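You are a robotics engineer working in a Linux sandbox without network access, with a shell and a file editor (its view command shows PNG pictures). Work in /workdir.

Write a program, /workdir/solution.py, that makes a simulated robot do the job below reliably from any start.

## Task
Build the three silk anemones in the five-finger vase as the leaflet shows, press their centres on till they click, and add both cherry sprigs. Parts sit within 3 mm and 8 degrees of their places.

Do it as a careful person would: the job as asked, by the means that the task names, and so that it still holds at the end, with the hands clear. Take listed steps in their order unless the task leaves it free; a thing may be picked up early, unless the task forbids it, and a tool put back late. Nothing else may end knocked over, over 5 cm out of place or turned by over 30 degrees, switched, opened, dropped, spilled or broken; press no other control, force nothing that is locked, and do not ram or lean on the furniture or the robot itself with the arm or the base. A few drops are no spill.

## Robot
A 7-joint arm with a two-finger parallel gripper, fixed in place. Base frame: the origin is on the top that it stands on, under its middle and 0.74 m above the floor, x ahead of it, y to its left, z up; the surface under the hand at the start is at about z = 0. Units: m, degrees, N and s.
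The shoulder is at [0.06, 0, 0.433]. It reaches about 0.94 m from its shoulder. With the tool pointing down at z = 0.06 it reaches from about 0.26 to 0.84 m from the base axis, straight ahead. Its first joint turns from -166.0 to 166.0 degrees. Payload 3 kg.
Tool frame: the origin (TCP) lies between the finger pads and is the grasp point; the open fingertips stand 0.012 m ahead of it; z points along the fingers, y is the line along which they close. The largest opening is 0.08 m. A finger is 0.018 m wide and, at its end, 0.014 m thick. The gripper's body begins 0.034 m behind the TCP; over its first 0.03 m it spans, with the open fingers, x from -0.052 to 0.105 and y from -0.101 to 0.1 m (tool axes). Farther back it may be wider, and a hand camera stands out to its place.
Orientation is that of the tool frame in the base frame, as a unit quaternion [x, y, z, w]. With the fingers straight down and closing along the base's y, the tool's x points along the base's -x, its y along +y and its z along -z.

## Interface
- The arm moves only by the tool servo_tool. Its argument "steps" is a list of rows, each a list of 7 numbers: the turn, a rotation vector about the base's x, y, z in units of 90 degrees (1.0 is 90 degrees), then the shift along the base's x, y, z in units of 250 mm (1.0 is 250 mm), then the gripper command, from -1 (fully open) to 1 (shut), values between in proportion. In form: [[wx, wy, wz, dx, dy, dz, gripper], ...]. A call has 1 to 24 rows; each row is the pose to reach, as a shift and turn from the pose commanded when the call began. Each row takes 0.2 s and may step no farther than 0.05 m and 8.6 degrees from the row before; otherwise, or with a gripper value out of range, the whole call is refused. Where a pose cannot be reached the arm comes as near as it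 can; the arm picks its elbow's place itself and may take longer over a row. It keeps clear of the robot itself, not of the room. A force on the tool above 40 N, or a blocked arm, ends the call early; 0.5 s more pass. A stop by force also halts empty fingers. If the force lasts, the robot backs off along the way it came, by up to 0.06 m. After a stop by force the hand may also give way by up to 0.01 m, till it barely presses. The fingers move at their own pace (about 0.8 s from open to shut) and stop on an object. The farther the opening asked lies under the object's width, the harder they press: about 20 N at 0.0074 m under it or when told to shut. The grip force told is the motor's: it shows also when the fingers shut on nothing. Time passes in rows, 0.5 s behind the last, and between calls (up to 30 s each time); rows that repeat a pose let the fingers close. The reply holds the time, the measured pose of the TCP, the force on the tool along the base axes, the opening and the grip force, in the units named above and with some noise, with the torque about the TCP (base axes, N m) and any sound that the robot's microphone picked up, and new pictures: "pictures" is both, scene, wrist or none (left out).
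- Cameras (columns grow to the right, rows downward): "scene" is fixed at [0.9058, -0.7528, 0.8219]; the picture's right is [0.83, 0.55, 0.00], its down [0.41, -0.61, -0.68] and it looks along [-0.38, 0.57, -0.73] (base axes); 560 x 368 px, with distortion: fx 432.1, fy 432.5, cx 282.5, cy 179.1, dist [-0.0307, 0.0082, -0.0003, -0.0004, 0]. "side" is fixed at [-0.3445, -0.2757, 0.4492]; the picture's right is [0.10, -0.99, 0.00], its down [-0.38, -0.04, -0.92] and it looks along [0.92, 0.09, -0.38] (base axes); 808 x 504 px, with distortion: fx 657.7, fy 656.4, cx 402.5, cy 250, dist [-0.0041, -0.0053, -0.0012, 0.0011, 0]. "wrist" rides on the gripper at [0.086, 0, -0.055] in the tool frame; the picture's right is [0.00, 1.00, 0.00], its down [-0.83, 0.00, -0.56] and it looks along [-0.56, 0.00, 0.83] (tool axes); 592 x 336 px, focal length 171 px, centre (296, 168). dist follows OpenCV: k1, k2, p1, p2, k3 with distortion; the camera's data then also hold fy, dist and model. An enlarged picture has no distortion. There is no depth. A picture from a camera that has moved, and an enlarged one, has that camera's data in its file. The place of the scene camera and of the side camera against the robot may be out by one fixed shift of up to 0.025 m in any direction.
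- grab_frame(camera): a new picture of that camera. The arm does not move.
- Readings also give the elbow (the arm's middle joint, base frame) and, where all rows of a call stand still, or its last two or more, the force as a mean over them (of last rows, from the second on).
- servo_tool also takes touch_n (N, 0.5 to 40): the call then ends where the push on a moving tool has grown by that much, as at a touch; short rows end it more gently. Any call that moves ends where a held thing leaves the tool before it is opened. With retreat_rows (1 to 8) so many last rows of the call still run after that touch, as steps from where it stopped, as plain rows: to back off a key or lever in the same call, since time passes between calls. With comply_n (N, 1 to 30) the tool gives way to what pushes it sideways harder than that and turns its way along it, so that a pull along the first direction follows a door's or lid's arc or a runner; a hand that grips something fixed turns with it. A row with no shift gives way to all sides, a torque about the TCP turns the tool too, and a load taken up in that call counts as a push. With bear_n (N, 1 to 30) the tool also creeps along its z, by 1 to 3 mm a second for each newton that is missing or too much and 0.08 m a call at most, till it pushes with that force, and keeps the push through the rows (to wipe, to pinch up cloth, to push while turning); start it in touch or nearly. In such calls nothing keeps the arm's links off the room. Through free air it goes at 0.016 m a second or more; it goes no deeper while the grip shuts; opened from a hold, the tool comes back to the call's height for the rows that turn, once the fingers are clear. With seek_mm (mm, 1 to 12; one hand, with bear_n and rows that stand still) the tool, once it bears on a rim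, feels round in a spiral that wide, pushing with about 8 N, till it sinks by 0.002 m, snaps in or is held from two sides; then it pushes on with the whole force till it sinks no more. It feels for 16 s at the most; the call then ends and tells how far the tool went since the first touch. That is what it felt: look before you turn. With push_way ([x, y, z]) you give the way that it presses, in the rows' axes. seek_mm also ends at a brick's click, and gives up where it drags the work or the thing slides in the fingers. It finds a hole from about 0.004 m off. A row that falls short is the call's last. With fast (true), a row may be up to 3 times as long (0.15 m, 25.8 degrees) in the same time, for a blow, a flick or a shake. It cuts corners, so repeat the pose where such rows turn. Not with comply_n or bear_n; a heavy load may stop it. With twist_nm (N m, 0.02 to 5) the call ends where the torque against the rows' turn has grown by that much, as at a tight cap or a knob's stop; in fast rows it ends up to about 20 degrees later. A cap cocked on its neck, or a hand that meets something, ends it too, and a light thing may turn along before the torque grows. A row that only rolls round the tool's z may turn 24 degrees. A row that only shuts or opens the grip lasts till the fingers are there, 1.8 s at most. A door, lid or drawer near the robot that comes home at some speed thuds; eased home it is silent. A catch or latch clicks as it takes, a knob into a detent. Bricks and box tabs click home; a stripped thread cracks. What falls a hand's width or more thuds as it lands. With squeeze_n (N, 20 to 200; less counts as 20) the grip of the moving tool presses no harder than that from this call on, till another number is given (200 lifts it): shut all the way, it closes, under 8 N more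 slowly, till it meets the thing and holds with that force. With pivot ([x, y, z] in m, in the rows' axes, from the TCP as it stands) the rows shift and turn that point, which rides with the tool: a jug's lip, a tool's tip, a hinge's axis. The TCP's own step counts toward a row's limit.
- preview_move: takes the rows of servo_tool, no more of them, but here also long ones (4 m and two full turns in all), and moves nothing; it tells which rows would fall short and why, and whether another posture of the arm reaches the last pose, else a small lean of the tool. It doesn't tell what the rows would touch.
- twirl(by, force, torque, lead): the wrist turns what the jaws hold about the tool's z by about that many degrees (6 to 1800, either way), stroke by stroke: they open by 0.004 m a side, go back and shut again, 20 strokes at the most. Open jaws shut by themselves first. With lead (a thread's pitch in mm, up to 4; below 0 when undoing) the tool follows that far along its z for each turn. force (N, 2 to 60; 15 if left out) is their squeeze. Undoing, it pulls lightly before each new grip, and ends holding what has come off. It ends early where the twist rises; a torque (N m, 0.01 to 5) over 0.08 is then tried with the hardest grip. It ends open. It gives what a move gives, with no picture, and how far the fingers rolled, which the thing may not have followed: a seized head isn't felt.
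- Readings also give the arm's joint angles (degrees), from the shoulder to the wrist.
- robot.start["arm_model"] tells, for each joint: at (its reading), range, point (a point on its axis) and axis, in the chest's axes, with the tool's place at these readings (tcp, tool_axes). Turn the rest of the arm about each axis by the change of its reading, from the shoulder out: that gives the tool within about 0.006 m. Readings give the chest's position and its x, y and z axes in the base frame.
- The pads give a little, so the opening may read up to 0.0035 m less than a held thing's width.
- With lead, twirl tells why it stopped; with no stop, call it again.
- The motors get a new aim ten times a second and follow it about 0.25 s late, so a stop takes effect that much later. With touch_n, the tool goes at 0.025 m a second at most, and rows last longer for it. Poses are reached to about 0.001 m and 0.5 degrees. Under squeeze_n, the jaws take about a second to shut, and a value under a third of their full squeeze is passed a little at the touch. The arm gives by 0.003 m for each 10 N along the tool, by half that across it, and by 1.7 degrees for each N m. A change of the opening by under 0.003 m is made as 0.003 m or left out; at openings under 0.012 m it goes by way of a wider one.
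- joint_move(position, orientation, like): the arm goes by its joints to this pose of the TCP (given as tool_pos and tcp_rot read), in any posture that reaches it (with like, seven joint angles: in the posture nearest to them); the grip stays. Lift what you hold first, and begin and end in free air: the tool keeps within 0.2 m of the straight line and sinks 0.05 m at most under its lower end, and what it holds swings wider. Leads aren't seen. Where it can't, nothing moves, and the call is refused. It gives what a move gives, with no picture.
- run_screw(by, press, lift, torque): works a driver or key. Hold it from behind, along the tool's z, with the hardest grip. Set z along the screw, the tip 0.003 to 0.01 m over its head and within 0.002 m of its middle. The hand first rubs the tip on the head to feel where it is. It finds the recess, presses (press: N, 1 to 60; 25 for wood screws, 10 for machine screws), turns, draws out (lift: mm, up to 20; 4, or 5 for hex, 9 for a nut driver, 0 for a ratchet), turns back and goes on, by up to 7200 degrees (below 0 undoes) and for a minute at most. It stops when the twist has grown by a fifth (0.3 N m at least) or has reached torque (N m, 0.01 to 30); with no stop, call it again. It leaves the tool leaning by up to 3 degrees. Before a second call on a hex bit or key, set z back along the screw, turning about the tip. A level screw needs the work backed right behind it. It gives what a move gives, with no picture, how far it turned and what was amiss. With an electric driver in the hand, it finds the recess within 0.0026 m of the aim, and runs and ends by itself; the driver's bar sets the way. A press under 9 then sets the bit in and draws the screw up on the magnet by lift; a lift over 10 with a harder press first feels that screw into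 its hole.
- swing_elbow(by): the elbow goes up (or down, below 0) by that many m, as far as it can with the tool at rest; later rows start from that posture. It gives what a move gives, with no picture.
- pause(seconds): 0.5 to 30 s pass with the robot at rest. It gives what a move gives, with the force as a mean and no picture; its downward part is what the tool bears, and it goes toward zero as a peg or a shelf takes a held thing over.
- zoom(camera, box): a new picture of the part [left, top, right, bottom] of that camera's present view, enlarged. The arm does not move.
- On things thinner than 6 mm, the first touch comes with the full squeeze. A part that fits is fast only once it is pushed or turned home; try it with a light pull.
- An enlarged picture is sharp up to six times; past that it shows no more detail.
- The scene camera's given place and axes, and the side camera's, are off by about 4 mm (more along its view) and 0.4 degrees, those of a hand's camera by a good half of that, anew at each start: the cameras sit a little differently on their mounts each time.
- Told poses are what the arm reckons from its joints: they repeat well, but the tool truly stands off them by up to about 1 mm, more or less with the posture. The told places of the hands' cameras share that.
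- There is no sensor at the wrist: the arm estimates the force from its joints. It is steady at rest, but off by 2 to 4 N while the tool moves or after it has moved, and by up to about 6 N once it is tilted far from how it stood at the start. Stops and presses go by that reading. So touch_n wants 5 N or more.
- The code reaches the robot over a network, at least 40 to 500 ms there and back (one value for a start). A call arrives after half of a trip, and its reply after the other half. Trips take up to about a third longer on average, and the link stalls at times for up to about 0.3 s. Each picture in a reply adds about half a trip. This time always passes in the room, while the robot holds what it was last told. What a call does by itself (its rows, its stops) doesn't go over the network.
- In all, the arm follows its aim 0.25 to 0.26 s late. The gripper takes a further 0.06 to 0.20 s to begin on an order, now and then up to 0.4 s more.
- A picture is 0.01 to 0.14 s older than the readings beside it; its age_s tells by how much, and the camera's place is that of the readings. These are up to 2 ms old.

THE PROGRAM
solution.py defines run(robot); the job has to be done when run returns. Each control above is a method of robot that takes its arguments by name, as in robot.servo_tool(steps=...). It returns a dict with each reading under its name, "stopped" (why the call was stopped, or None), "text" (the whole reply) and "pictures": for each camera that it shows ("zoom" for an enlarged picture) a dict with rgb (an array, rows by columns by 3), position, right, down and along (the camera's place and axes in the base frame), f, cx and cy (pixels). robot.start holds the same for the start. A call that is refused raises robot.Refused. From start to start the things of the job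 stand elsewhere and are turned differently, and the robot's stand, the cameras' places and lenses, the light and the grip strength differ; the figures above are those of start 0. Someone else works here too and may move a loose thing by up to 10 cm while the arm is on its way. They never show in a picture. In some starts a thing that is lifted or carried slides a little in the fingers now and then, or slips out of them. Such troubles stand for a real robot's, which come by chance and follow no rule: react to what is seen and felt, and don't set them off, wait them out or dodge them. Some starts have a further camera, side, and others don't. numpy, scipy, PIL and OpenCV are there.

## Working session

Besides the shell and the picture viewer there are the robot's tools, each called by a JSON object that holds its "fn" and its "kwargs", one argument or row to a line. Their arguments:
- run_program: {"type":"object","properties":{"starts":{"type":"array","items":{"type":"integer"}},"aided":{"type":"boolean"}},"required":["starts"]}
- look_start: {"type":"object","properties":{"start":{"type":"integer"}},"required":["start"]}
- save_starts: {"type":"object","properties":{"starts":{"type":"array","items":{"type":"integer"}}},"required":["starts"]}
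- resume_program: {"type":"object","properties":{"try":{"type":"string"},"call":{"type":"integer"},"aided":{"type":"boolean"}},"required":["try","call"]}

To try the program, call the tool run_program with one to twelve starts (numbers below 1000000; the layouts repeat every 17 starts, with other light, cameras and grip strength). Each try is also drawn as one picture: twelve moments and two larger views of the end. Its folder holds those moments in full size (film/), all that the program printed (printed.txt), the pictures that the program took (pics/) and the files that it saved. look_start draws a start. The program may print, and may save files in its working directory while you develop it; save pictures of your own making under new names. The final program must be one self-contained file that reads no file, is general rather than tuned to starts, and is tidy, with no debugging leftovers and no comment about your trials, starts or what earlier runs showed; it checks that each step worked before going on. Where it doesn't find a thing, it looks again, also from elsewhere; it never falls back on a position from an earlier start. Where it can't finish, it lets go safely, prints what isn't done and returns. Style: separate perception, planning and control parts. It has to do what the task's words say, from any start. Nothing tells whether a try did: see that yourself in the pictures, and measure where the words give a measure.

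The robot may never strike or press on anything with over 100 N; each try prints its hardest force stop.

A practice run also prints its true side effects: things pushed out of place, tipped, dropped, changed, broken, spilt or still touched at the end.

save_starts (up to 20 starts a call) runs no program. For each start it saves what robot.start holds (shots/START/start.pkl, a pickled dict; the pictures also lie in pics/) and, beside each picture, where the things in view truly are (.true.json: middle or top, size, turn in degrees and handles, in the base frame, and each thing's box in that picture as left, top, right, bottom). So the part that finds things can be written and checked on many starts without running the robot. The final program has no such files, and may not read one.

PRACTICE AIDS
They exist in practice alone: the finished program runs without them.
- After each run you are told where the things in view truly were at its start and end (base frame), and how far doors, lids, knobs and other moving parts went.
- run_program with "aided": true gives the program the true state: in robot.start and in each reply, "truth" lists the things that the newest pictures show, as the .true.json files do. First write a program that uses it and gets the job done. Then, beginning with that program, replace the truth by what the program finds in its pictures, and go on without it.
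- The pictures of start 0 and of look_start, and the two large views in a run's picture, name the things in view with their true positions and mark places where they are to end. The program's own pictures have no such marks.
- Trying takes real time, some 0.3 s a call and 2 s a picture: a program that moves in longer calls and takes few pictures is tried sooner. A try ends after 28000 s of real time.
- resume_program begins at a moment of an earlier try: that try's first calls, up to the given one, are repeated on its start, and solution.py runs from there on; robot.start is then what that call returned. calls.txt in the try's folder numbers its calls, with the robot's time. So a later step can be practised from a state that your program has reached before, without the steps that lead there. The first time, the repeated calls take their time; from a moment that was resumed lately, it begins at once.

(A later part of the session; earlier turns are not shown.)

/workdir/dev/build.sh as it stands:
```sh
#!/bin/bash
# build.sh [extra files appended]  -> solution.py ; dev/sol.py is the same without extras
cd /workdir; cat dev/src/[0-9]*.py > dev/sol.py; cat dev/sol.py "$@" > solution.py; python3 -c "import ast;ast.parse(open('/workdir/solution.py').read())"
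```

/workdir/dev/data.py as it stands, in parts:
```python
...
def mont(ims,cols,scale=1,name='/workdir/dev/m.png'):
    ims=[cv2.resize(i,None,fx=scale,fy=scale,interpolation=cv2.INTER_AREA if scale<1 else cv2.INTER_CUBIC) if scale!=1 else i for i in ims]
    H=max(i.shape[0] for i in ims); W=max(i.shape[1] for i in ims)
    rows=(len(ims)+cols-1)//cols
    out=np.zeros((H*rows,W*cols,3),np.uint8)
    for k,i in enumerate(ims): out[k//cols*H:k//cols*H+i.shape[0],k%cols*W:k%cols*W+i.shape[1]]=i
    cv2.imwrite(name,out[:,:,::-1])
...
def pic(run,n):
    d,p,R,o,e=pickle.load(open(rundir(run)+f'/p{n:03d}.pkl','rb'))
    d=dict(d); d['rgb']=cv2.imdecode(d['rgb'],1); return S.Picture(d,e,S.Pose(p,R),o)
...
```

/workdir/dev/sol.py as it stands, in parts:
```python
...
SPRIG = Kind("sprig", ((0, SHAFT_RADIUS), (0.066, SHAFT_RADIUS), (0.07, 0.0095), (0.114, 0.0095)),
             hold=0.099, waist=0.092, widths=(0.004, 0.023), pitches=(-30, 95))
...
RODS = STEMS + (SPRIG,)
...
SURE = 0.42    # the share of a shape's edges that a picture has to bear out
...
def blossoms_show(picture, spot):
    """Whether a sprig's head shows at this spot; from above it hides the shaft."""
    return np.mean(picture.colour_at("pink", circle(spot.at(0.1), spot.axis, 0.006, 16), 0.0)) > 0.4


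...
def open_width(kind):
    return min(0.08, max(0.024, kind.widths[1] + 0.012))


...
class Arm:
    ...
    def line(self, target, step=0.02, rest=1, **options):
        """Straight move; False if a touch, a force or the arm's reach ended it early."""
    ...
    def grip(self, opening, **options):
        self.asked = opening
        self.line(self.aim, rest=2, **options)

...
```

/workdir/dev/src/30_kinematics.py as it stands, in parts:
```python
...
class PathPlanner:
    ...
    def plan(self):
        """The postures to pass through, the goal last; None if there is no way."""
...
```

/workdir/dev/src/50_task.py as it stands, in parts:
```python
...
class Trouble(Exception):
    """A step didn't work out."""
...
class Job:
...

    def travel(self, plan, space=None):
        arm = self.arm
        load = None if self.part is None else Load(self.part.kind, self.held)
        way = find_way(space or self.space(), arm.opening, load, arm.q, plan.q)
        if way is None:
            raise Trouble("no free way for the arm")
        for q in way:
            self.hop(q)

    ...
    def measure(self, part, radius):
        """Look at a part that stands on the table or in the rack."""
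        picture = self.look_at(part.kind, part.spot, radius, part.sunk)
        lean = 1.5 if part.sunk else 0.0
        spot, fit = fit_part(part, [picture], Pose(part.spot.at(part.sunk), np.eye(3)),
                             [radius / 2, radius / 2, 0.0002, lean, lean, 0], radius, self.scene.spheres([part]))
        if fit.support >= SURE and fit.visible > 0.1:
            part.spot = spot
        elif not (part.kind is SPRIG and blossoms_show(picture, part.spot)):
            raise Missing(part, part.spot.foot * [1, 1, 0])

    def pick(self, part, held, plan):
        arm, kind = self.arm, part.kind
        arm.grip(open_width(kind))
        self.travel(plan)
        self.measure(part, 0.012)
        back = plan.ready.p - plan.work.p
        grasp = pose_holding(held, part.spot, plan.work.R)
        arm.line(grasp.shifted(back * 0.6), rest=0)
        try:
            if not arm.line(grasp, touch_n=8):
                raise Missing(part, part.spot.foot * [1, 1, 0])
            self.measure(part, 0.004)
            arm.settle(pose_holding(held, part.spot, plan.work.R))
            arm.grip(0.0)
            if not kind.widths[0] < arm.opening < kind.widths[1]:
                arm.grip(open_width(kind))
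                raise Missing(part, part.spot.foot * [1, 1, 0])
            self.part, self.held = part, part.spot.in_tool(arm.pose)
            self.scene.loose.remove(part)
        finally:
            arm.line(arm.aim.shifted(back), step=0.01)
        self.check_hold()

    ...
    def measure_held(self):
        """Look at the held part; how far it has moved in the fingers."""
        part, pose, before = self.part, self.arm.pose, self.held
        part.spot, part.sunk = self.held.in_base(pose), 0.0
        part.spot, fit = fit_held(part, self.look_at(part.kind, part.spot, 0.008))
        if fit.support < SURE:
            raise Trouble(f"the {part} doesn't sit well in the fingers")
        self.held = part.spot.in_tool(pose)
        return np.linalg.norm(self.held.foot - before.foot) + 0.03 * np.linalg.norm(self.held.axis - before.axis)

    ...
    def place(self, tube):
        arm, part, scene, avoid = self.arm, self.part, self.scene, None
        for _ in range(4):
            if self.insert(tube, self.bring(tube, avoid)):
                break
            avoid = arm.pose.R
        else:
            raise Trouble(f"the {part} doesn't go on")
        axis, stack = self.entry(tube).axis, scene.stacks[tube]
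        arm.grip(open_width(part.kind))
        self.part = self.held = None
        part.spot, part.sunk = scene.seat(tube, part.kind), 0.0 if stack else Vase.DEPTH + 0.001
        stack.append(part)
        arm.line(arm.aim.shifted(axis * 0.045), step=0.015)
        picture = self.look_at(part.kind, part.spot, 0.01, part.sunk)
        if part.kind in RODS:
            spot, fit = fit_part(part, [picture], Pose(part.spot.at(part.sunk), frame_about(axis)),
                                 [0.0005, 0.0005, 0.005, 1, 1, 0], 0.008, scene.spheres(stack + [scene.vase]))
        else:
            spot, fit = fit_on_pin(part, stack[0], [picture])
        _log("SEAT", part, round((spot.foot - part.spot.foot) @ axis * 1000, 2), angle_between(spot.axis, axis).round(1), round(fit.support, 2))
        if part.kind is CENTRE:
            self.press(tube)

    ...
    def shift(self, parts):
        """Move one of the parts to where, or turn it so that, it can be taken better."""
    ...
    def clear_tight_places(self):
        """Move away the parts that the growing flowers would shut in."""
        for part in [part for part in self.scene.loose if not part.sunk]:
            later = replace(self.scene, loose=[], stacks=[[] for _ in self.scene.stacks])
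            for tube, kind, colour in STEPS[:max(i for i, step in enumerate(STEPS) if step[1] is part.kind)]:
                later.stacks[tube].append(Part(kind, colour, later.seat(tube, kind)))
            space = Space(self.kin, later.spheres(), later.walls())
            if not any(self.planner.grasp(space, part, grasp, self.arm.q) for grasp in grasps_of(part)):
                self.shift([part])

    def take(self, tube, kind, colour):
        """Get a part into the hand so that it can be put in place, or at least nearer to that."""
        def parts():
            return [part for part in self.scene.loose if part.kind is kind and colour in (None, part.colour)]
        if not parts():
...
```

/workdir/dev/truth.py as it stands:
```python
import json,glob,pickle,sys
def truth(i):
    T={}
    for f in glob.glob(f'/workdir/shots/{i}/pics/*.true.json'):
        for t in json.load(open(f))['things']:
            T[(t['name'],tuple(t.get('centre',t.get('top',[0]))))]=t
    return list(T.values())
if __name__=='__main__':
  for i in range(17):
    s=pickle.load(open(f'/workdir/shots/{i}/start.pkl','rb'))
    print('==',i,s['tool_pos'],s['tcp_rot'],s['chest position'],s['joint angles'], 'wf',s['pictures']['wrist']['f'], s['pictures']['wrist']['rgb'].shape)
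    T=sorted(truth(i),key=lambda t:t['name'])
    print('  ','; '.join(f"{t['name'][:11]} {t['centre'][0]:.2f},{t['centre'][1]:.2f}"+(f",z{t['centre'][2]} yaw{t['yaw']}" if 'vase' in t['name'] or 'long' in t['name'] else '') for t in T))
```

```bash
cd /workdir && for s in 3 9 15; do echo == $s; grep -E "LIES|DROP|skip" runs/022_start$s/log.txt | cut -c1-200; done
```

```text
== 3
[40] DROP white large ring 115.04287207632899 [ 0.53 -0.22  0.  ]
[46] LIES white large ring [14, 15] [([0.502, -0.169, 0.009], [0.061, 0.058, 0.018])]
[64] DROP red large ring 95.0268230398029 [ 0.68 -0.16  0.  ]
[69] LIES red large ring [20, 21] [([0.67, -0.116, 0.009], [0.061, 0.058, 0.018])]
[86] DROP blue large ring 59.817697409800424 [ 0.59 -0.22  0.  ]
[91] LIES blue large ring [26, 27] [([0.614, -0.18, 0.009], [0.061, 0.058, 0.018])]
[108] DROP red small ring 59.94072691736262 [ 0.56 -0.07  0.  ]
[113] LIES red small ring [32, 33] [([0.581, -0.073, 0.008], [0.046, 0.044, 0.016])]
[132] DROP blue small ring 95.14152092694016 [ 0.53 -0.28  0.  ]
[138] LIES blue small ring [38, 39] [([0.498, -0.255, 0.008], [0.046, 0.044, 0.016])]
[145] skip the white small ring isn't where it was
[163] DROP calyx 95.11837877419993 [ 0.35 -0.25  0.  ]
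[169] LIES calyx [45, 46] [([0.296, -0.25, 0.005], [0.028, 0.028, 0.01])]
[185] DROP calyx 60.1257227096032 [ 0.38 -0.25  0.  ]
[190] LIES calyx [51, 52] [([0.394, -0.252, 0.009], [0.028, 0.028, 0.01])]
[206] DROP calyx 115.34431024292451 [ 0.74 -0.22  0.  ]
[212] LIES calyx [57, 58] [([0.714, -0.297, 0.005], [0.028, 0.028, 0.01])]
[228] DROP centre 95.03956859473558 [ 0.77 -0.19  0.  ]
[233] LIES centre [63, 64] [([0.749, -0.092, 0.009], [0.018, 0.018, 0.02])]
[250] DROP centre 114.80964210562311 [ 0.59 -0.28  0.  ]
[255] LIES centre [69, 70] []
[274] DROP centre 94.94548635169834 [ 0.71 -0.22  0.  ]
[279] LIES centre [75, 76] []
[304] DROP long stem 20.09465445635287 [0.56 0.02 0.  ]
[312] LIES long stem [81, 82] [([0.543, 0.021, 0.026], [0.014, 0.014, 0.154])]
[335] DROP short stem 20.177044218329666 [0.53 0.11 0.  ]
[342] LIES short stem [87, 88] [([0.468, 0.135, 0.005], [0.014, 0.014, 0.118])]
[365] DROP sprig 19.798835383180847 [0.32 0.08 0.  ]
[371] LIES sprig [93, 94] [([0.392, 0.163, 0.009], [0.019, 0.019, 0.114])]
== 9
[37] DROP blue large ring 115.06825348112045 [ 0.6  -0.15  0.  ]
[43] LIES blue large ring [14, 15] [([0.607, -0.084, 0.009], [0.061, 0.058, 0.018])]
[60] DROP red large ring 114.98627697440276 [ 0.66 -0.21  0.  ]
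[65] LIES red large ring [20, 21] [([0.648, -0.229, 0.009], [0.061, 0.058, 0.018])]
[81] DROP white large ring 95.17210251149424 [ 0.51 -0.12  0.  ]
[87] LIES white large ring [26, 27] [([0.469, -0.101, 0.009], [0.061, 0.058, 0.018])]
[106] DROP blue small ring 60.04054246753571 [0.42 0.03 0.  ]
[113] LIES blue small ring [32, 33] [([0.4, 0.06, 0.008], [0.046, 0.044, 0.016])]
[130] DROP red small ring 60.04969467615384 [ 0.75 -0.15  0.  ]
[135] LIES red small ring [38, 39] [([0.78, -0.149, 0.008], [0.046, 0.044, 0.016])]
[149] DROP white small ring 60.01193742873451 [ 0.57 -0.18  0.  ]
[154] LIES white small ring [44, 45] [([0.646, -0.188, 0.016], [0.046, 0.044, 0.016])]
[173] DROP calyx 95.0449606034637 [ 0.54 -0.15  0.  ]
[179] LIES calyx [50, 51] [([0.313, 0.004, 0.005], [0.028, 0.028, 0.01])]
[199] DROP calyx 114.80772736075178 [ 0.54 -0.15  0.  ]
[205] LIES calyx [56, 57] [([0.605, -0.219, 0.005], [0.028, 0.028, 0.01])]
[221] DROP calyx 59.9674271236791 [ 0.24 -0.3   0.  ]
[226] LIES calyx [62, 63] [([0.24, -0.242, 0.005], [0.028, 0.028, 0.01])]
[246] DROP centre 114.98578795973975 [ 0.54 -0.15  0.  ]
[252] LIES centre [68, 69] [([0.559, -0.123, 0.009], [0.018, 0.018, 0.02])]
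[268] DROP centre 59.98038142603517 [ 0.6  -0.33  0.  ]
[273] LIES centre [74, 75] []
[291] DROP centre 94.9931783641132 [ 0.12 -0.3   0.  ]
[297] LIES centre [80, 81] []
[318] DROP long stem 20.001077949424115 [0.48 0.   0.  ]
[323] LIES long stem [86, 87] [([0.438, -0.017, 0.005], [0.014, 0.014, 0.154])]
[340] DROP short stem 19.97906945718516 [ 0.3  -0.33  0.  ]
[345] LIES short stem [92, 93] [([0.283, -0.27, 0.005], [0.014, 0.014, 0.118])]
[366] DROP sprig 19.72064439857983 [ 0.36 -0.12  0.  ]
[372] LIES sprig [98, 99] [([0.375, -0.123, 0.009], [0.019, 0.019, 0.114])]
== 15
[35] DROP red large ring 59.96573973646601 [0.53 0.11 0.  ]
[40] LIES red large ring [14, 15] [([0.552, 0.11, 0.009], [0.061, 0.058, 0.018])]
[59] DROP blue large ring 115.00290499186711 [ 0.65 -0.07  0.  ]
[65] LIES blue large ring [20, 21] [([0.663, -0.079, 0.009], [0.061, 0.058, 0.018])]
[80] DROP white large ring 115.01290067226535 [ 0.56 -0.01  0.  ]
[88] LIES white large ring [26, 27] [([0.509, -0.035, 0.009], [0.061, 0.058, 0.018])]
[106] DROP white small ring 95.05897986004695 [ 0.65 -0.19  0.  ]
[112] LIES white small ring [32, 33] [([0.65, -0.147, 0.019], [0.046, 0.044, 0.016])]
[131] DROP red small ring 115.20029202599841 [0.41 0.11 0.  ]
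[136] LIES red small ring [38, 39] [([0.367, 0.117, 0.008], [0.046, 0.044, 0.016]), ([0.649, -0.163, 0.017], [0.046, 0.044, 0.016])]
[155] DROP blue small ring 94.8965683073879 [ 0.77 -0.16  0.  ]
[160] LIES blue small ring [44, 45] [([0.649, -0.163, 0.017], [0.046, 0.044, 0.016]), ([0.787, -0.069, 0.008], [0.046, 0.044, 0.016])]
[177] DROP calyx 94.98397342074279 [0.59 0.02 0.  ]
[185] LIES calyx [50, 51] [([0.556, 0.016, 0.005], [0.028, 0.028, 0.01])]
[203] DROP calyx 114.92708825392339 [0.47 0.08 0.  ]
[209] LIES calyx [56, 57] [([0.415, -0.067, 0.005], [0.028, 0.028, 0.01])]
[232] DROP calyx 114.96621304379997 [0.47 0.08 0.  ]
[238] LIES calyx [62, 63] []
[245] skip the centre isn't where it was
[259] DROP centre 95.02080158556733 [ 0.59 -0.04  0.  ]
[266] LIES centre [69, 70] []
[286] DROP centre 115.06825348112045 [ 0.38 -0.22  0.  ]
[294] LIES centre [75, 76] [([0.347, -0.144, 0.01], [0.018, 0.018, 0.02])]
[314] DROP long stem 20.13063950657961 [ 0.41 -0.19  0.  ]
[320] LIES long stem [81, 82] [([0.444, -0.232, 0.006], [0.014, 0.014, 0.154])]
[343] DROP short stem 20.181010873041256 [0.47 0.17 0.  ]
[348] LIES short stem [87, 88] [([0.431, 0.155, 0.005], [0.014, 0.014, 0.118])]
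[367] DROP sprig 19.996350762338842 [ 0.77 -0.16  0.  ]
[372] LIES sprig [93, 94] [([0.712, -0.259, 0.009], [0.019, 0.019, 0.114])]
```

```bash
cd /workdir/dev && cat > t.py <<'E'
from data import *
ims=[]
def crop(p,n):
    im=p.rgb[:,128:464].copy(); cv2.putText(im,n,(4,24),0,0.8,(255,255,0),2); return im
for r,ns in (('022_start3',[16,22,28,34,40]),('022_start9',[16,22,28,34,40,46]),('022_start15',[16,22,28,34,40,46])):
    for n in ns: ims.append(crop(pic(r,n),f'{r[9:]}/{n}'))
mont(ims,6,0.6)
E
python3 t.py
```

```text
(no output)
```

View /workdir/dev/m.png

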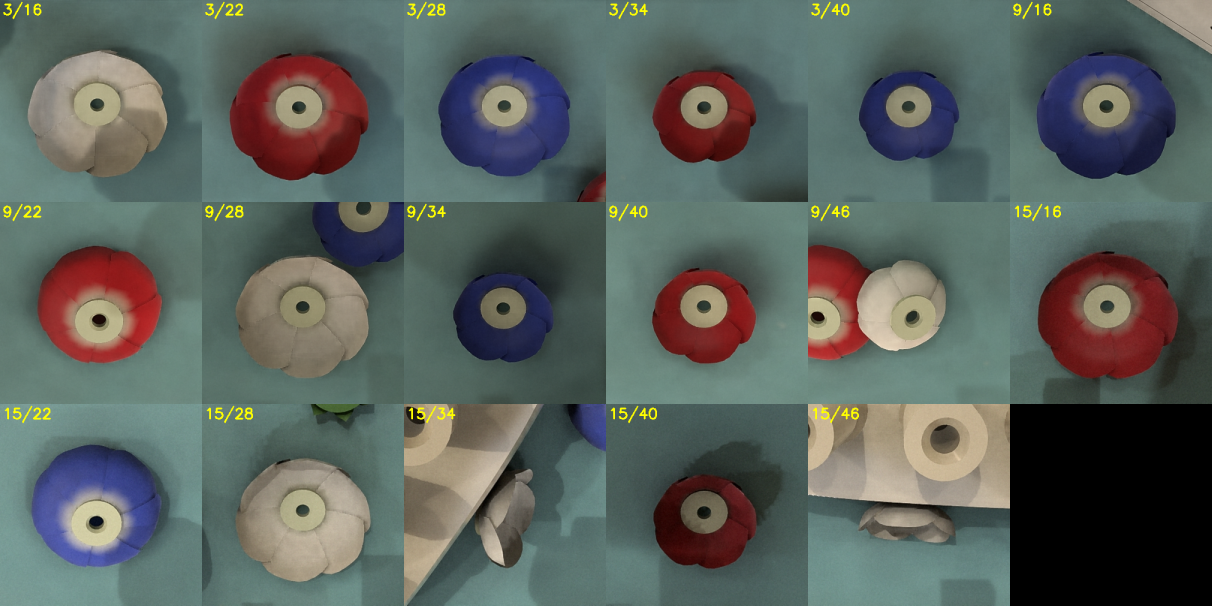

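```bash
cd /workdir/dev && cat > t.py <<'E'
from data import *
ims=[]
def crop(p,n):
    im=p.rgb[:,128:464].copy(); cv2.putText(im,n,(4,24),0,0.8,(255,255,0),2); return im
for r,ns in (('022_start3',[47,53,59,65,83,89,95]),('022_start9',[52,58,64,70,88,94,100]),('022_start15',[52,58,77,78,83,89,95])):
    for n in ns: ims.append(crop(pic(r,n),f'{r[9:]}/{n}'))
mont(ims,7,0.6)
E
python3 t.py
```

```text
(no output)
```

View /workdir/dev/m.png

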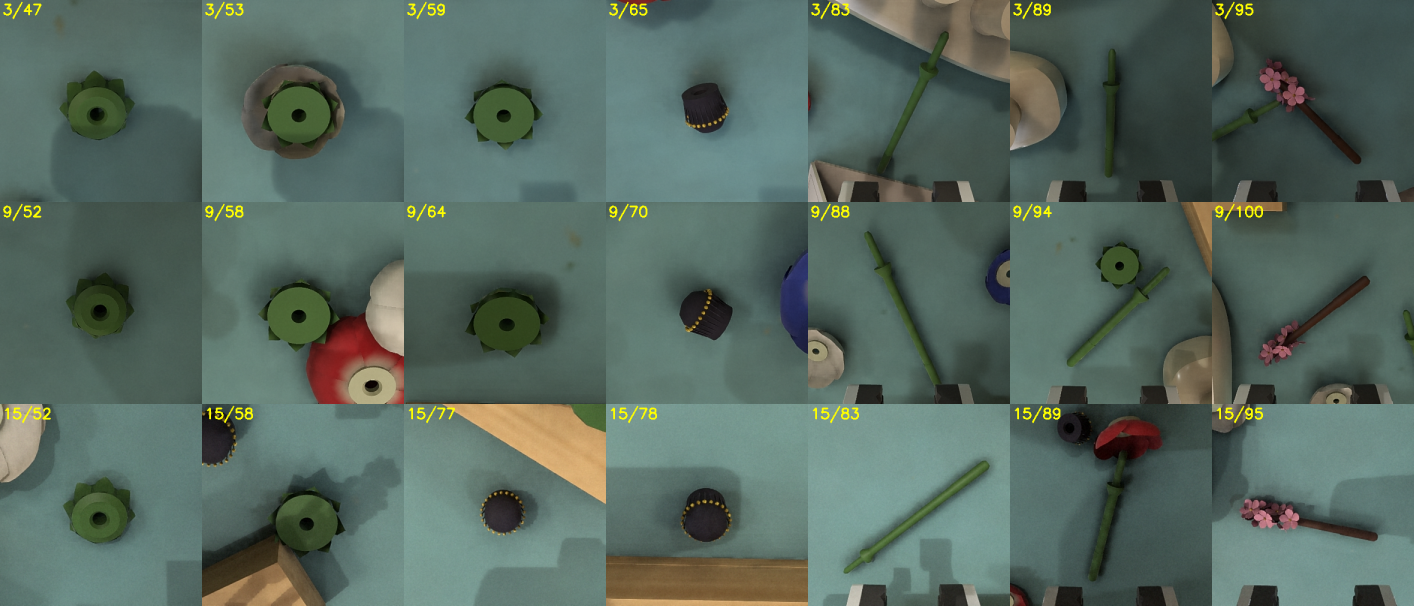

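```bash
cd /workdir && python3 - <<'E'
import re
f='dev/src/50_task.py'; s=open(f).read()
s=s.replace('''        arm.grip(open_width(part.kind))
        self.part = self.held = None
        part.spot, part.sunk = scene.seat''','''        self.let_go()
        part.spot, part.sunk = scene.seat''')
s=s.replace('''        arm.grip(open_width(kind))
        self.part = self.held = None
        arm.line(plan.ready)''','''        self.let_go()
        arm.line(plan.ready)''')
s=s.replace('''    def travel(self, plan, space=None):''','''    def let_go(self):
        """Open the fingers gently, and no farther than the part needs."""
        width, kind = self.arm.opening, self.part.kind
        self.part = self.held = None
        self.arm.grip(width + 0.004)
        self.arm.grip(max(width + 0.008, 2 * kind.radius + 0.006))

    def travel(self, plan, space=None):''')
s=s.replace('''        if fit.support < SURE:
            raise Trouble(f"the {part} doesn't sit''','''        if fit.support < (0.3 if part.kind in RODS else SURE):
            raise Trouble(f"the {part} doesn't sit''')
s=s.replace('''        if fit.support >= SURE and fit.visible > 0.1:
            part.spot = spot
        elif not (part.kind is SPRIG and blossoms_show(picture, part.spot)):''','''        if fit.support >= SURE and fit.visible > 0.1:
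            part.spot = spot
        elif not (blossoms_show(picture, part.spot) if part.kind is SPRIG else radius < 0.005 and fit.support > 0.25):''')
s=s.replace('''                self.shift([part])

''','''                try:
                    self.shift([part])
                except Trouble:
                    pass

''')
open(f,'w').write(s)
E
dev/build.sh dev/dbg.py
```

```text
(no output)
```

{"fn": "run_program", "kwargs": {
  "starts": [17,19,20,21,23,24,27,28,29,30,31,33],
  "aided": true
}}

```text
start 17: the program ran to its end; ended at 757 s after 498 calls; force stops 0; side effects: none; picture: runs/023_start17/film.png
truly, at the start (base frame, m): five-finger vase middle [0.414, -0.091, 0.04], turned 113.0 degrees; short flower stem middle [0.116, -0.239, 0.065], turned -5.0 degrees; calyx middle [0.28, -0.115, 0.005], turned -140.0 degrees; large petal ring middle [0.663, -0.184, 0.009], turned -86.0 degrees; small petal ring middle [0.807, -0.299, 0.008], turned -158.0 degrees; long flower stem middle [0.247, -0.25, 0.083], turned -5.0 degrees; calyx middle [0.473, -0.255, 0.005], turned -57.0 degrees; large petal ring middle [0.787, -0.162, 0.009], turned 142.0 degrees; small petal ring middle [0.585, -0.229, 0.008], turned 93.0 degrees; short flower stem middle [0.16, -0.243, 0.065], turned -5.0 degrees; calyx middle [0.35, -0.257, 0.005], turned 139.0 degrees; large petal ring middle [0.692, -0.359, 0.009], turned 139.0 degrees; small petal ring middle [0.496, -0.336, 0.008], turned 37.0 degrees; cherry blossom sprig middle [0.291, -0.254, 0.063], turned -5.0 degrees; cherry blossom sprig middle [0.203, -0.247, 0.063], turned -5.0 degrees; flower centre middle [0.53, -0.238, 0.01], turned 74.0 degrees
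truly, at the end (base frame, m): five-finger vase middle [0.414, -0.091, 0.04], turned 113.0 degrees; short flower stem middle [0.378, -0.005, 0.106], turned 52.0 degrees; calyx middle [0.415, -0.091, 0.182], turned -114.0 degrees; large petal ring middle [0.456, -0.19, 0.156], turned -110.0 degrees; small petal ring middle [0.456, -0.19, 0.158], turned 139.0 degrees; long flower stem middle [0.414, -0.091, 0.126], turned 19.0 degrees; calyx middle [0.454, -0.186, 0.142], turned -47.0 degrees; large petal ring middle [0.415, -0.091, 0.196], turned 126.0 degrees; small petal ring middle [0.415, -0.09, 0.199], turned 63.0 degrees; short flower stem middle [0.45, -0.176, 0.106], turned 4.0 degrees; calyx middle [0.374, 0.006, 0.142], turned 112.0 degrees; large petal ring middle [0.372, 0.009, 0.155], turned 171.0 degrees; small petal ring middle [0.372, 0.01, 0.158], turned 106.0 degrees; cherry blossom sprig middle [0.432, -0.133, 0.105], turned -97.0 degrees; cherry blossom sprig middle [0.207, -0.25, 0.063], turned 11.0 degrees; flower centre middle [0.371, 0.011, 0.165], turned 92.0 degrees

start 19: the program ran to its end; ended at 595 s after 470 calls; force stops 0; side effects: none; picture: runs/023_start19/film.png
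truly, at the start (base frame, m): five-finger vase middle [0.394, -0.279, 0.04], turned -91.0 degrees; short flower stem middle [0.103, -0.203, 0.065], turned -3.0 degrees; calyx middle [0.229, -0.283, 0.005], turned 49.0 degrees; large petal ring middle [0.532, -0.12, 0.009], turned -122.0 degrees; small petal ring middle [0.597, -0.25, 0.008], turned 172.0 degrees; long flower stem middle [0.235, -0.21, 0.083], turned -3.0 degrees; calyx middle [0.13, -0.344, 0.005], turned -156.0 degrees; large petal ring middle [0.726, -0.169, 0.009], turned -130.0 degrees; small petal ring middle [0.732, -0.269, 0.008], turned -138.0 degrees; short flower stem middle [0.147, -0.205, 0.065], turned -3.0 degrees; calyx middle [0.185, -0.002, 0.005], turned 78.0 degrees; large petal ring middle [0.407, -0.093, 0.009], turned 93.0 degrees; small petal ring middle [0.515, -0.341, 0.008], turned 140.0 degrees; cherry blossom sprig middle [0.279, -0.212, 0.063], turned -3.0 degrees; cherry blossom sprig middle [0.191, -0.208, 0.063], turned -3.0 degrees; flower centre middle [0.49, -0.239, 0.01], turned -149.0 degrees
truly, at the end (base frame, m): five-finger vase middle [0.394, -0.279, 0.04], turned -91.0 degrees; short flower stem middle [0.396, -0.186, 0.106], turned 34.0 degrees; calyx middle [0.396, -0.175, 0.142], turned 19.0 degrees; large petal ring middle [0.392, -0.386, 0.156], turned -162.0 degrees; small petal ring middle [0.392, -0.387, 0.158], turned 117.0 degrees; long flower stem middle [0.394, -0.279, 0.126], turned -25.0 degrees; calyx middle [0.392, -0.382, 0.142], turned -147.0 degrees; large petal ring middle [0.394, -0.278, 0.196], turned 151.0 degrees; small petal ring middle [0.394, -0.278, 0.199], turned 171.0 degrees; short flower stem middle [0.392, -0.371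, 0.106], turned -13.0 degrees; large petal ring middle [0.396, -0.171, 0.155], turned -87.0 degrees; small petal ring middle [0.396, -0.17, 0.158], turned 89.0 degrees; cherry blossom sprig middle [0.393, -0.325, 0.105], turned -30.0 degrees; cherry blossom sprig middle [0.395, -0.232, 0.105], turned 120.0 degrees; flower centre middle [0.394, -0.279, 0.206], turned -145.0 degrees; flower centre middle [0.392, -0.388, 0.165], turned 108.0 degrees

start 20: the program ran to its end; ended at 5 s after 3 calls; force stops 1, the hardest at 96 N; side effects: none; picture: runs/023_start20/film.png
truly, at the start (base frame, m): five-finger vase middle [0.451, -0.011, 0.04], turned 95.0 degrees; short flower stem middle [0.177, -0.204, 0.065], turned 20.0 degrees; calyx middle [0.298, -0.323, 0.005], turned -109.0 degrees; large petal ring middle [0.776, -0.167, 0.009], turned -113.0 degrees; small petal ring middle [0.55, -0.08, 0.008], turned 34.0 degrees; long flower stem middle [0.301, -0.159, 0.083], turned 20.0 degrees; calyx middle [0.349, -0.073, 0.005], turned 171.0 degrees; large petal ring middle [0.551, -0.211, 0.009], turned -157.0 degrees; small petal ring middle [0.424, -0.167, 0.008], turned 7.0 degrees; short flower stem middle [0.218, -0.189, 0.065], turned 20.0 degrees; calyx middle [0.207, -0.267, 0.005], turned -12.0 degrees; large petal ring middle [0.387, -0.312, 0.009], turned -149.0 degrees; small petal ring middle [0.637, -0.308, 0.008], turned -49.0 degrees; cherry blossom sprig middle [0.342, -0.144, 0.063], turned 20.0 degrees; cherry blossom sprig middle [0.259, -0.174, 0.063], turned 20.0 degrees; flower centre middle [0.326, 0.001, 0.01], turned -124.0 degrees
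truly, at the end (base frame, m): five-finger vase middle [0.451, -0.011, 0.04], turned 95.0 degrees; short flower stem middle [0.177, -0.204, 0.065], turned 20.0 degrees; calyx middle [0.298, -0.323, 0.005], turned -109.0 degrees; large petal ring middle [0.776, -0.167, 0.009], turned -113.0 degrees; small petal ring middle [0.55, -0.08, 0.008], turned 34.0 degrees; long flower stem middle [0.301, -0.159, 0.083], turned 20.0 degrees; calyx middle [0.349, -0.073, 0.005], turned 171.0 degrees; large petal ring middle [0.551, -0.211, 0.009], turned -157.0 degrees; small petal ring middle [0.424, -0.167, 0.008], turned 7.0 degrees; short flower stem middle [0.218, -0.189, 0.065], turned 20.0 degrees; calyx middle [0.207, -0.267, 0.005], turned -12.0 degrees; large petal ring middle [0.387, -0.312, 0.009], turned -149.0 degrees; small petal ring middle [0.637, -0.308, 0.008], turned -49.0 degrees; cherry blossom sprig middle [0.342, -0.144, 0.063], turned 20.0 degrees; cherry blossom sprig middle [0.259, -0.174, 0.063], turned 20.0 degrees; flower centre middle [0.326, 0.001, 0.01], turned -124.0 degrees
EXC ts way")
<run_path>.Trouble: the arm was stopped on its way

start 21: the program ran to its end; ended at 204 s after 149 calls; force stops 1, the hardest at 40 N; side effects: fl calyx3 is still touched; picture: runs/023_start21/film.png
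truly, at the start (base frame, m): five-finger vase middle [0.524, 0.069, 0.04], turned -89.0 degrees; short flower stem middle [0.234, 0.014, 0.065], turned 0.0 degrees; calyx middle [0.334, 0.136, 0.005], turned -132.0 degrees; large petal ring middle [0.53, -0.134, 0.009], turned 62.0 degrees; small petal ring middle [0.797, 0.07, 0.008], turned -19.0 degrees; long flower stem middle [0.366, 0.014, 0.083], turned 0.0 degrees; calyx middle [0.401, -0.047, 0.005], turned 44.0 degrees; large petal ring middle [0.741, -0.072, 0.009], turned -73.0 degrees; small petal ring middle [0.635, -0.186, 0.008], turned -16.0 degrees; short flower stem middle [0.278, 0.014, 0.065], turned 0.0 degrees; calyx middle [0.242, -0.127, 0.005], turned 87.0 degrees; large petal ring middle [0.884, -0.168, 0.009], turned -155.0 degrees; small petal ring middle [0.866, 0.02, 0.008], turned -88.0 degrees; cherry blossom sprig middle [0.41, 0.014, 0.063], turned 0.0 degrees; cherry blossom sprig middle [0.322, 0.014, 0.063], turned 0.0 degrees; flower centre middle [0.391, -0.098, 0.01], turned 17.0 degrees
truly, at the end (base frame, m): five-finger vase middle [0.524, 0.069, 0.04], turned -89.0 degrees; short flower stem middle [0.513, 0.225, 0.006], turned 41.0 degrees; calyx middle [0.525, -0.034, 0.142], turned -173.0 degrees; large petal ring middle [0.53, -0.134, 0.009], turned 62.0 degrees; small petal ring middle [0.797, 0.07, 0.008], turned -19.0 degrees; long flower stem middle [0.524, 0.069, 0.126], turned -8.0 degrees; calyx middle [0.401, -0.047, 0.005], turned 44.0 degrees; large petal ring middle [0.741, -0.072, 0.009], turned -73.0 degrees; small petal ring middle [0.635, -0.186, 0.008], turned -16.0 degrees; short flower stem middle [0.525, -0.023, 0.106], turned 8.0 degrees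; calyx middle [0.362, 0.33, 0.412], turned -21.0 degrees; large petal ring middle [0.884, -0.168, 0.009], turned -155.0 degrees; small petal ring middle [0.866, 0.02, 0.008], turned -88.0 degrees; cherry blossom sprig middle [0.41, 0.013, 0.063], turned 0.0 degrees; cherry blossom sprig middle [0.322, 0.013, 0.063], turned 0.0 degrees; flower centre middle [0.391, -0.098, 0.01], turned 17.0 degrees
EXC ts way")
<run_path>.Trouble: the arm was stopped on its way

start 23: the program ran to its end; ended at 721 s after 509 calls; force stops 0; side effects: none; picture: runs/023_start23/film.png
truly, at the start (base frame, m): five-finger vase middle [0.36, -0.308, 0.04], turned -93.0 degrees; short flower stem middle [-0.067, -0.206, 0.065], turned 7.0 degrees; calyx middle [0.306, -0.056, 0.005], turned -26.0 degrees; large petal ring middle [0.62, -0.384, 0.009], turned 157.0 degrees; small petal ring middle [0.702, -0.188, 0.008], turned 69.0 degrees; long flower stem middle [0.064, -0.189, 0.083], turned 7.0 degrees; calyx middle [-0.16, -0.267, 0.005], turned -148.0 degrees; large petal ring middle [0.557, -0.27, 0.009], turned -47.0 degrees; small petal ring middle [0.202, -0.333, 0.008], turned -43.0 degrees; short flower stem middle [-0.023, -0.2, 0.065], turned 7.0 degrees; calyx middle [0.129, -0.357, 0.005], turned 97.0 degrees; large petal ring middle [0.196, -0.216, 0.009], turned -28.0 degrees; small petal ring middle [0.759, -0.309, 0.008], turned -6.0 degrees; cherry blossom sprig middle [0.108, -0.183, 0.063], turned 7.0 degrees; cherry blossom sprig middle [0.021, -0.194, 0.063], turned 7.0 degrees; flower centre middle [0.186, -0.085, 0.01], turned 162.0 degrees
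truly, at the end (base frame, m): five-finger vase middle [0.36, -0.308, 0.04], turned -93.0 degrees; short flower stem middle [0.355, -0.401, 0.106], turned 87.0 degrees; calyx middle [0.361, -0.308, 0.182], turned -56.0 degrees; large petal ring middle [0.354, -0.416, 0.155], turned 118.0 degrees; small petal ring middle [0.354, -0.417, 0.158], turned 8.0 degrees; long flower stem middle [0.36, -0.308, 0.126], turned 37.0 degrees; calyx middle [0.366, -0.205, 0.142], turned -131.0 degrees; large petal ring middle [0.361, -0.308, 0.196], turned -145.0 degrees; small petal ring middle [0.36, -0.308, 0.199], turned -21.0 degrees; short flower stem middle [0.366, -0.216, 0.106], turned 97.0 degrees; calyx middle [0.354, -0.412, 0.142], turned 117.0 degrees; large petal ring middle [0.367, -0.201, 0.156], turned -58.0 degrees; small petal ring middle [0.367, -0.2, 0.158], turned 106.0 degrees; cherry blossom sprig middle [0.363, -0.262, 0.105], turned 146.0 degrees; cherry blossom sprig middle [0.357, -0.354, 0.106], turned 43.0 degrees; flower centre middle [0.36, -0.308, 0.206], turned 126.0 degrees

start 24: the program ran to its end; ended at 756 s after 484 calls; force stops 0; side effects: none; picture: runs/023_start24/film.png
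truly, at the start (base frame, m): five-finger vase middle [0.379, -0.204, 0.04], turned 11.0 degrees; short flower stem middle [0.028, -0.207, 0.065], turned 5.0 degrees; calyx middle [0.217, -0.377, 0.005], turned 62.0 degrees; large petal ring middle [0.55, -0.301, 0.009], turned 158.0 degrees; small petal ring middle [0.43, -0.317, 0.008], turned -92.0 degrees; long flower stem middle [0.159, -0.195, 0.083], turned 5.0 degrees; calyx middle [0.532, -0.215, 0.005], turned 90.0 degrees; large petal ring middle [0.82, -0.333, 0.009], turned 98.0 degrees; small petal ring middle [0.709, -0.339, 0.008], turned -122.0 degrees; short flower stem middle [0.072, -0.203, 0.065], turned 5.0 degrees; calyx middle [0.228, -0.303, 0.005], turned -101.0 degrees; large petal ring middle [0.456, -0.09, 0.009], turned -132.0 degrees; small petal ring middle [0.673, -0.132, 0.008], turned 64.0 degrees; cherry blossom sprig middle [0.203, -0.191, 0.063], turned 5.0 degrees; cherry blossom sprig middle [0.115, -0.199, 0.063], turned 5.0 degrees; flower centre middle [0.234, -0.064, 0.01], turned 138.0 degrees
truly, at the end (base frame, m): five-finger vase middle [0.379, -0.204, 0.04], turned 11.0 degrees; short flower stem middle [0.288, -0.221, 0.106], turned 117.0 degrees; calyx middle [0.481, -0.184, 0.142], turned 84.0 degrees; large petal ring middle [0.274, -0.224, 0.156], turned 157.0 degrees; small petal ring middle [0.273, -0.224, 0.158], turned -52.0 degrees; long flower stem middle [0.379, -0.204, 0.126], turned 26.0 degrees; calyx middle [0.277, -0.223, 0.142], turned 69.0 degrees; large petal ring middle [0.379, -0.204, 0.196], turned -62.0 degrees; small petal ring middle [0.379, -0.204, 0.199], turned -132.0 degrees; short flower stem middle [0.47, -0.187, 0.106], turned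 116.0 degrees; calyx middle [0.379, -0.205, 0.182], turned -111.0 degrees; large petal ring middle [0.484, -0.184, 0.156], turned -131.0 degrees; small petal ring middle [0.485, -0.184, 0.158], turned 64.0 degrees; cherry blossom sprig middle [0.424, -0.195, 0.106], turned 141.0 degrees; cherry blossom sprig middle [0.333, -0.212, 0.105], turned -50.0 degrees; flower centre middle [0.379, -0.204, 0.206], turned 65.0 degrees

start 27: the program ran to its end; ended at 755 s after 482 calls; force stops 0; side effects: none; picture: runs/023_start27/film.png
truly, at the start (base frame, m): five-finger vase middle [0.484, -0.325, 0.04], turned -4.0 degrees; short flower stem middle [0.076, -0.246, 0.065], turned 12.0 degrees; calyx middle [0.338, -0.371, 0.005], turned -2.0 degrees; large petal ring middle [0.658, -0.273, 0.009], turned -142.0 degrees; small petal ring middle [0.677, -0.129, 0.008], turned -82.0 degrees; long flower stem middle [0.205, -0.219, 0.083], turned 12.0 degrees; calyx middle [0.036, -0.309, 0.005], turned 66.0 degrees; large petal ring middle [0.782, -0.306, 0.009], turned 91.0 degrees; small petal ring middle [0.872, -0.162, 0.008], turned 174.0 degrees; short flower stem middle [0.119, -0.237, 0.065], turned 12.0 degrees; calyx middle [0.239, -0.344, 0.005], turned 27.0 degrees; large petal ring middle [0.539, -0.142, 0.009], turned 56.0 degrees; small petal ring middle [0.695, -0.375, 0.008], turned 29.0 degrees; cherry blossom sprig middle [0.248, -0.21, 0.063], turned 12.0 degrees; cherry blossom sprig middle [0.162, -0.228, 0.063], turned 12.0 degrees; flower centre middle [0.444, -0.248, 0.01], turned -46.0 degrees
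truly, at the end (base frame, m): five-finger vase middle [0.483, -0.325, 0.04], turned -5.0 degrees; short flower stem middle [0.576, -0.332, 0.106], turned 59.0 degrees; calyx middle [0.483, -0.325, 0.182], turned 48.0 degrees; large petal ring middle [0.591, -0.333, 0.155], turned -145.0 degrees; small petal ring middle [0.592, -0.334, 0.158], turned -144.0 degrees; long flower stem middle [0.483, -0.325, 0.126], turned 32.0 degrees; calyx middle [0.379, -0.317, 0.142], turned 97.0 degrees; large petal ring middle [0.483, -0.325, 0.196], turned 81.0 degrees; small petal ring middle [0.483, -0.325, 0.199], turned 135.0 degrees; short flower stem middle [0.391, -0.318, 0.106], turned 114.0 degrees; calyx middle [0.587, -0.333, 0.142], turned 55.0 degrees; large petal ring middle [0.375, -0.317, 0.155], turned 67.0 degrees; small petal ring middle [0.374, -0.316, 0.158], turned 30.0 degrees; cherry blossom sprig middle [0.53, -0.329, 0.105], turned 26.0 degrees; cherry blossom sprig middle [0.437, -0.322, 0.105], turned -94.0 degrees; flower centre middle [0.483, -0.325, 0.206], turned -6.0 degrees

start 28: the program ran to its end; ended at 290 s after 266 calls; force stops 0; side effects: none; picture: runs/023_start28/film.png
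truly, at the start (base frame, m): five-finger vase middle [0.374, -0.292, 0.04], turned 168.0 degrees; short flower stem middle [0.153, -0.191, 0.065], turned 0.0 degrees; calyx middle [0.095, -0.279, 0.005], turned -75.0 degrees; large petal ring middle [0.753, -0.262, 0.009], turned 31.0 degrees; small petal ring middle [0.776, -0.405, 0.008], turned -158.0 degrees; long flower stem middle [0.285, -0.192, 0.083], turned 0.0 degrees; calyx middle [0.205, -0.257, 0.005], turned -62.0 degrees; large petal ring middle [0.641, -0.284, 0.009], turned 137.0 degrees; small petal ring middle [0.514, -0.404, 0.008], turned 149.0 degrees; short flower stem middle [0.197, -0.192, 0.065], turned 0.0 degrees; calyx middle [0.169, -0.386, 0.005], turned -54.0 degrees; large petal ring middle [0.52, -0.098, 0.009], turned 62.0 degrees; small petal ring middle [0.624, -0.191, 0.008], turned -138.0 degrees; cherry blossom sprig middle [0.329, -0.192, 0.063], turned 0.0 degrees; cherry blossom sprig middle [0.241, -0.192, 0.063], turned 0.0 degrees; flower centre middle [0.149, -0.269, 0.01], turned 140.0 degrees
truly, at the end (base frame, m): five-finger vase middle [0.437, -0.321, 0.04], turned 168.0 degrees; short flower stem middle [0.153, -0.191, 0.065], turned 0.0 degrees; calyx middle [0.095, -0.279, 0.005], turned -75.0 degrees; large petal ring middle [0.753, -0.262, 0.009], turned 31.0 degrees; small petal ring middle [0.776, -0.405, 0.008], turned -158.0 degrees; long flower stem middle [0.285, -0.192, 0.083], turned 0.0 degrees; calyx middle [0.205, -0.257, 0.005], turned -62.0 degrees; large petal ring middle [0.641, -0.284, 0.009], turned 137.0 degrees; small petal ring middle [0.514, -0.404, 0.008], turned 149.0 degrees; short flower stem middle [0.197, -0.192, 0.065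], turned 0.0 degrees; calyx middle [0.169, -0.386, 0.005], turned -54.0 degrees; large petal ring middle [0.52, -0.098, 0.009], turned 62.0 degrees; small petal ring middle [0.624, -0.191, 0.008], turned -138.0 degrees; cherry blossom sprig middle [0.329, -0.192, 0.063], turned 0.0 degrees; cherry blossom sprig middle [0.241, -0.192, 0.063], turned 0.0 degrees; flower centre middle [0.149, -0.269, 0.01], turned 140.0 degrees

start 29: the program ran to its end; ended at 691 s after 496 calls; force stops 1, the hardest at 43 N; side effects: none; picture: runs/023_start29/film.png
truly, at the start (base frame, m): five-finger vase middle [0.394, -0.004, 0.04], turned -79.0 degrees; short flower stem middle [0.066, -0.169, 0.065], turned -6.0 degrees; calyx middle [0.233, -0.265, 0.005], turned 31.0 degrees; large petal ring middle [0.76, -0.308, 0.009], turned -168.0 degrees; small petal ring middle [0.532, -0.364, 0.008], turned -27.0 degrees; long flower stem middle [0.197, -0.183, 0.083], turned -6.0 degrees; calyx middle [0.3, -0.049, 0.005], turned 120.0 degrees; large petal ring middle [0.605, -0.223, 0.009], turned -90.0 degrees; small petal ring middle [0.859, -0.165, 0.008], turned 72.0 degrees; short flower stem middle [0.11, -0.174, 0.065], turned -6.0 degrees; calyx middle [0.428, -0.216, 0.005], turned 77.0 degrees; large petal ring middle [0.702, -0.198, 0.009], turned 120.0 degrees; small petal ring middle [0.607, -0.298, 0.008], turned -11.0 degrees; cherry blossom sprig middle [0.241, -0.187, 0.063], turned -6.0 degrees; cherry blossom sprig middle [0.153, -0.178, 0.063], turned -6.0 degrees; flower centre middle [0.343, -0.338, 0.01], turned -145.0 degrees
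truly, at the end (base frame, m): five-finger vase middle [0.394, -0.004, 0.04], turned -79.0 degrees; short flower stem middle [0.411, -0.095, 0.106], turned 99.0 degrees; calyx middle [0.413, -0.106, 0.142], turned 51.0 degrees; large petal ring middle [0.414, -0.11, 0.155], turned -175.0 degrees; small petal ring middle [0.414, -0.111, 0.158], turned -14.0 degrees; long flower stem middle [0.394, -0.004, 0.126], turned -37.0 degrees; calyx middle [0.394, -0.004, 0.182], turned 160.0 degrees; large petal ring middle [0.393, -0.004, 0.196], turned -67.0 degrees; small petal ring middle [0.393, -0.004, 0.199], turned -68.0 degrees; short flower stem middle [0.376, 0.087, 0.106], turned 11.0 degrees; calyx middle [0.374, 0.099, 0.142], turned 99.0 degrees; large petal ring middle [0.373, 0.102, 0.155], turned 180.0 degrees; small petal ring middle [0.373, 0.103, 0.158], turned 67.0 degrees; cherry blossom sprig middle [0.402, -0.05, 0.105], turned 11.0 degrees; cherry blossom sprig middle [0.386, 0.041, 0.105], turned 131.0 degrees; flower centre middle [0.373, 0.104, 0.165], turned 32.0 degrees

start 30: the program ran to its end; ended at 642 s after 494 calls; force stops 0; side effects: none; picture: runs/023_start30/film.png
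truly, at the start (base frame, m): five-finger vase middle [0.36, -0.176, 0.04], turned 97.0 degrees; short flower stem middle [0.042, -0.283, 0.065], turned 14.0 degrees; calyx middle [0.362, -0.374, 0.005], turned -121.0 degrees; large petal ring middle [0.667, -0.127, 0.009], turned 27.0 degrees; small petal ring middle [0.502, -0.379, 0.008], turned 118.0 degrees; long flower stem middle [0.17, -0.252, 0.083], turned 14.0 degrees; calyx middle [0.174, -0.364, 0.005], turned 1.0 degrees; large petal ring middle [0.663, -0.351, 0.009], turned 67.0 degrees; small petal ring middle [0.863, -0.17, 0.008], turned -2.0 degrees; short flower stem middle [0.084, -0.273, 0.065], turned 14.0 degrees; calyx middle [0.11, -0.426, 0.005], turned -16.0 degrees; large petal ring middle [0.554, -0.275, 0.009], turned 66.0 degrees; small petal ring middle [0.77, -0.321, 0.008], turned -69.0 degrees; cherry blossom sprig middle [0.213, -0.241, 0.063], turned 14.0 degrees; cherry blossom sprig middle [0.127, -0.262, 0.063], turned 14.0 degrees; flower centre middle [0.192, -0.076, 0.01], turned 106.0 degrees
truly, at the end (base frame, m): five-finger vase middle [0.36, -0.176, 0.04], turned 97.0 degrees; short flower stem middle [0.371, -0.268, 0.106], turned 117.0 degrees; calyx middle [0.347, -0.073, 0.142], turned -93.0 degrees; large petal ring middle [0.373, -0.283, 0.156], turned -11.0 degrees; small petal ring middle [0.373, -0.283, 0.158], turned 100.0 degrees; long flower stem middle [0.36, -0.176, 0.126], turned 13.0 degrees; calyx middle [0.36, -0.177, 0.182], turned 11.0 degrees; large petal ring middle [0.36, -0.176, 0.196], turned 88.0 degrees; small petal ring middle [0.36, -0.176, 0.199], turned -162.0 degrees; short flower stem middle [0.349, -0.084, 0.106], turned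 116.0 degrees; calyx middle [0.372, -0.279, 0.142], turned 25.0 degrees; large petal ring middle [0.346, -0.07, 0.156], turned 115.0 degrees; small petal ring middle [0.347, -0.069, 0.158], turned 62.0 degrees; cherry blossom sprig middle [0.365, -0.222, 0.106], turned -12.0 degrees; cherry blossom sprig middle [0.354, -0.13, 0.105], turned 154.0 degrees; flower centre middle [0.347, -0.067, 0.165], turned 75.0 degrees

start 31: the program ran to its end; ended at 749 s after 493 calls; force stops 0; side effects: none; picture: runs/023_start31/film.png
truly, at the start (base frame, m): five-finger vase middle [0.393, -0.195, 0.04], turned -180.0 degrees; short flower stem middle [0.064, -0.153, 0.065], turned -6.0 degrees; calyx middle [-0.019, -0.188, 0.005], turned 17.0 degrees; large petal ring middle [0.403, -0.397, 0.009], turned -15.0 degrees; small petal ring middle [0.716, -0.273, 0.008], turned -37.0 degrees; long flower stem middle [0.195, -0.167, 0.083], turned -6.0 degrees; calyx middle [0.394, -0.096, 0.005], turned 112.0 degrees; large petal ring middle [0.831, -0.208, 0.009], turned 25.0 degrees; small petal ring middle [0.556, -0.246, 0.008], turned -12.0 degrees; short flower stem middle [0.108, -0.157, 0.065], turned -6.0 degrees; calyx middle [0.271, -0.408, 0.005], turned 153.0 degrees; large petal ring middle [0.559, -0.361, 0.009], turned 108.0 degrees; small petal ring middle [0.748, -0.403, 0.008], turned -32.0 degrees; cherry blossom sprig middle [0.239, -0.171, 0.063], turned -6.0 degrees; cherry blossom sprig middle [0.152, -0.162, 0.063], turned -6.0 degrees; flower centre middle [0.188, -0.034, 0.01], turned 127.0 degrees
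truly, at the end (base frame, m): five-finger vase middle [0.393, -0.195, 0.04], turned -180.0 degrees; short flower stem middle [0.301, -0.195, 0.106], turned 75.0 degrees; calyx middle [0.393, -0.195, 0.182], turned 87.0 degrees; large petal ring middle [0.286, -0.195, 0.156], turned 16.0 degrees; small petal ring middle [0.285, -0.195, 0.158], turned -109.0 degrees; long flower stem middle [0.393, -0.195, 0.126], turned 3.0 degrees; calyx middle [0.497, -0.195, 0.142], turned 117.0 degrees; large petal ring middle [0.392, -0.195, 0.196], turned -25.0 degrees; small petal ring middle [0.392, -0.195, 0.199], turned -53.0 degrees; short flower stem middle [0.486, -0.195, 0.106], turned 61.0 degrees; calyx middle [0.29, -0.195, 0.142], turned -178.0 degrees; large petal ring middle [0.501, -0.195, 0.155], turned 94.0 degrees; small petal ring middle [0.502, -0.195, 0.158], turned 4.0 degrees; cherry blossom sprig middle [0.439, -0.195, 0.105], turned 1.0 degrees; cherry blossom sprig middle [0.347, -0.195, 0.106], turned -104.0 degrees; flower centre middle [0.393, -0.195, 0.206], turned 76.0 degrees

start 33: the program ran to its end; ended at 778 s after 534 calls; force stops 0; side effects: none; picture: runs/023_start33/film.png
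truly, at the start (base frame, m): five-finger vase middle [0.485, 0.23, 0.04], turned -128.0 degrees; short flower stem middle [0.178, 0.106, 0.065], turned 41.0 degrees; calyx middle [0.291, 0.369, 0.005], turned 99.0 degrees; large petal ring middle [0.753, 0.411, 0.009], turned 48.0 degrees; small petal ring middle [0.685, 0.273, 0.008], turned -66.0 degrees; long flower stem middle [0.278, 0.193, 0.083], turned 41.0 degrees; calyx middle [0.314, 0.052, 0.005], turned -118.0 degrees; large petal ring middle [0.365, 0.296, 0.009], turned 8.0 degrees; small petal ring middle [0.612, 0.16, 0.008], turned 47.0 degrees; short flower stem middle [0.211, 0.135, 0.065], turned 41.0 degrees; calyx middle [0.308, -0.072, 0.005], turned 52.0 degrees; large petal ring middle [0.613, 0.505, 0.009], turned 91.0 degrees; small petal ring middle [0.58, 0.382, 0.008], turned -7.0 degrees; cherry blossom sprig middle [0.311, 0.222, 0.063], turned 41.0 degrees; cherry blossom sprig middle [0.244, 0.164, 0.063], turned 41.0 degrees; flower centre middle [0.475, 0.099, 0.01], turned -149.0 degrees
truly, at the end (base frame, m): five-finger vase middle [0.485, 0.23, 0.04], turned -128.0 degrees; short flower stem middle [0.543, 0.302, 0.106], turned 27.0 degrees; calyx middle [0.421, 0.149, 0.142], turned 122.0 degrees; large petal ring middle [0.419, 0.145, 0.155], turned -39.0 degrees; small petal ring middle [0.422, 0.138, 0.168], turned 7.0 degrees; long flower stem middle [0.485, 0.23, 0.126], turned 0.0 degrees; calyx middle [0.55, 0.311, 0.142], turned -66.0 degrees; large petal ring middle [0.486, 0.23, 0.196], turned 7.0 degrees; small petal ring middle [0.486, 0.23, 0.199], turned 57.0 degrees; short flower stem middle [0.428, 0.157, 0.106], turned 43.0 degrees; calyx middle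 [0.486, 0.229, 0.182], turned 97.0 degrees; large petal ring middle [0.552, 0.314, 0.156], turned 49.0 degrees; small petal ring middle [0.553, 0.315, 0.158], turned -66.0 degrees; cherry blossom sprig middle [0.457, 0.194, 0.105], turned -68.0 degrees; cherry blossom sprig middle [0.514, 0.266, 0.106], turned 31.0 degrees; flower centre middle [0.475, 0.099, 0.01], turned -149.0 degrees
```

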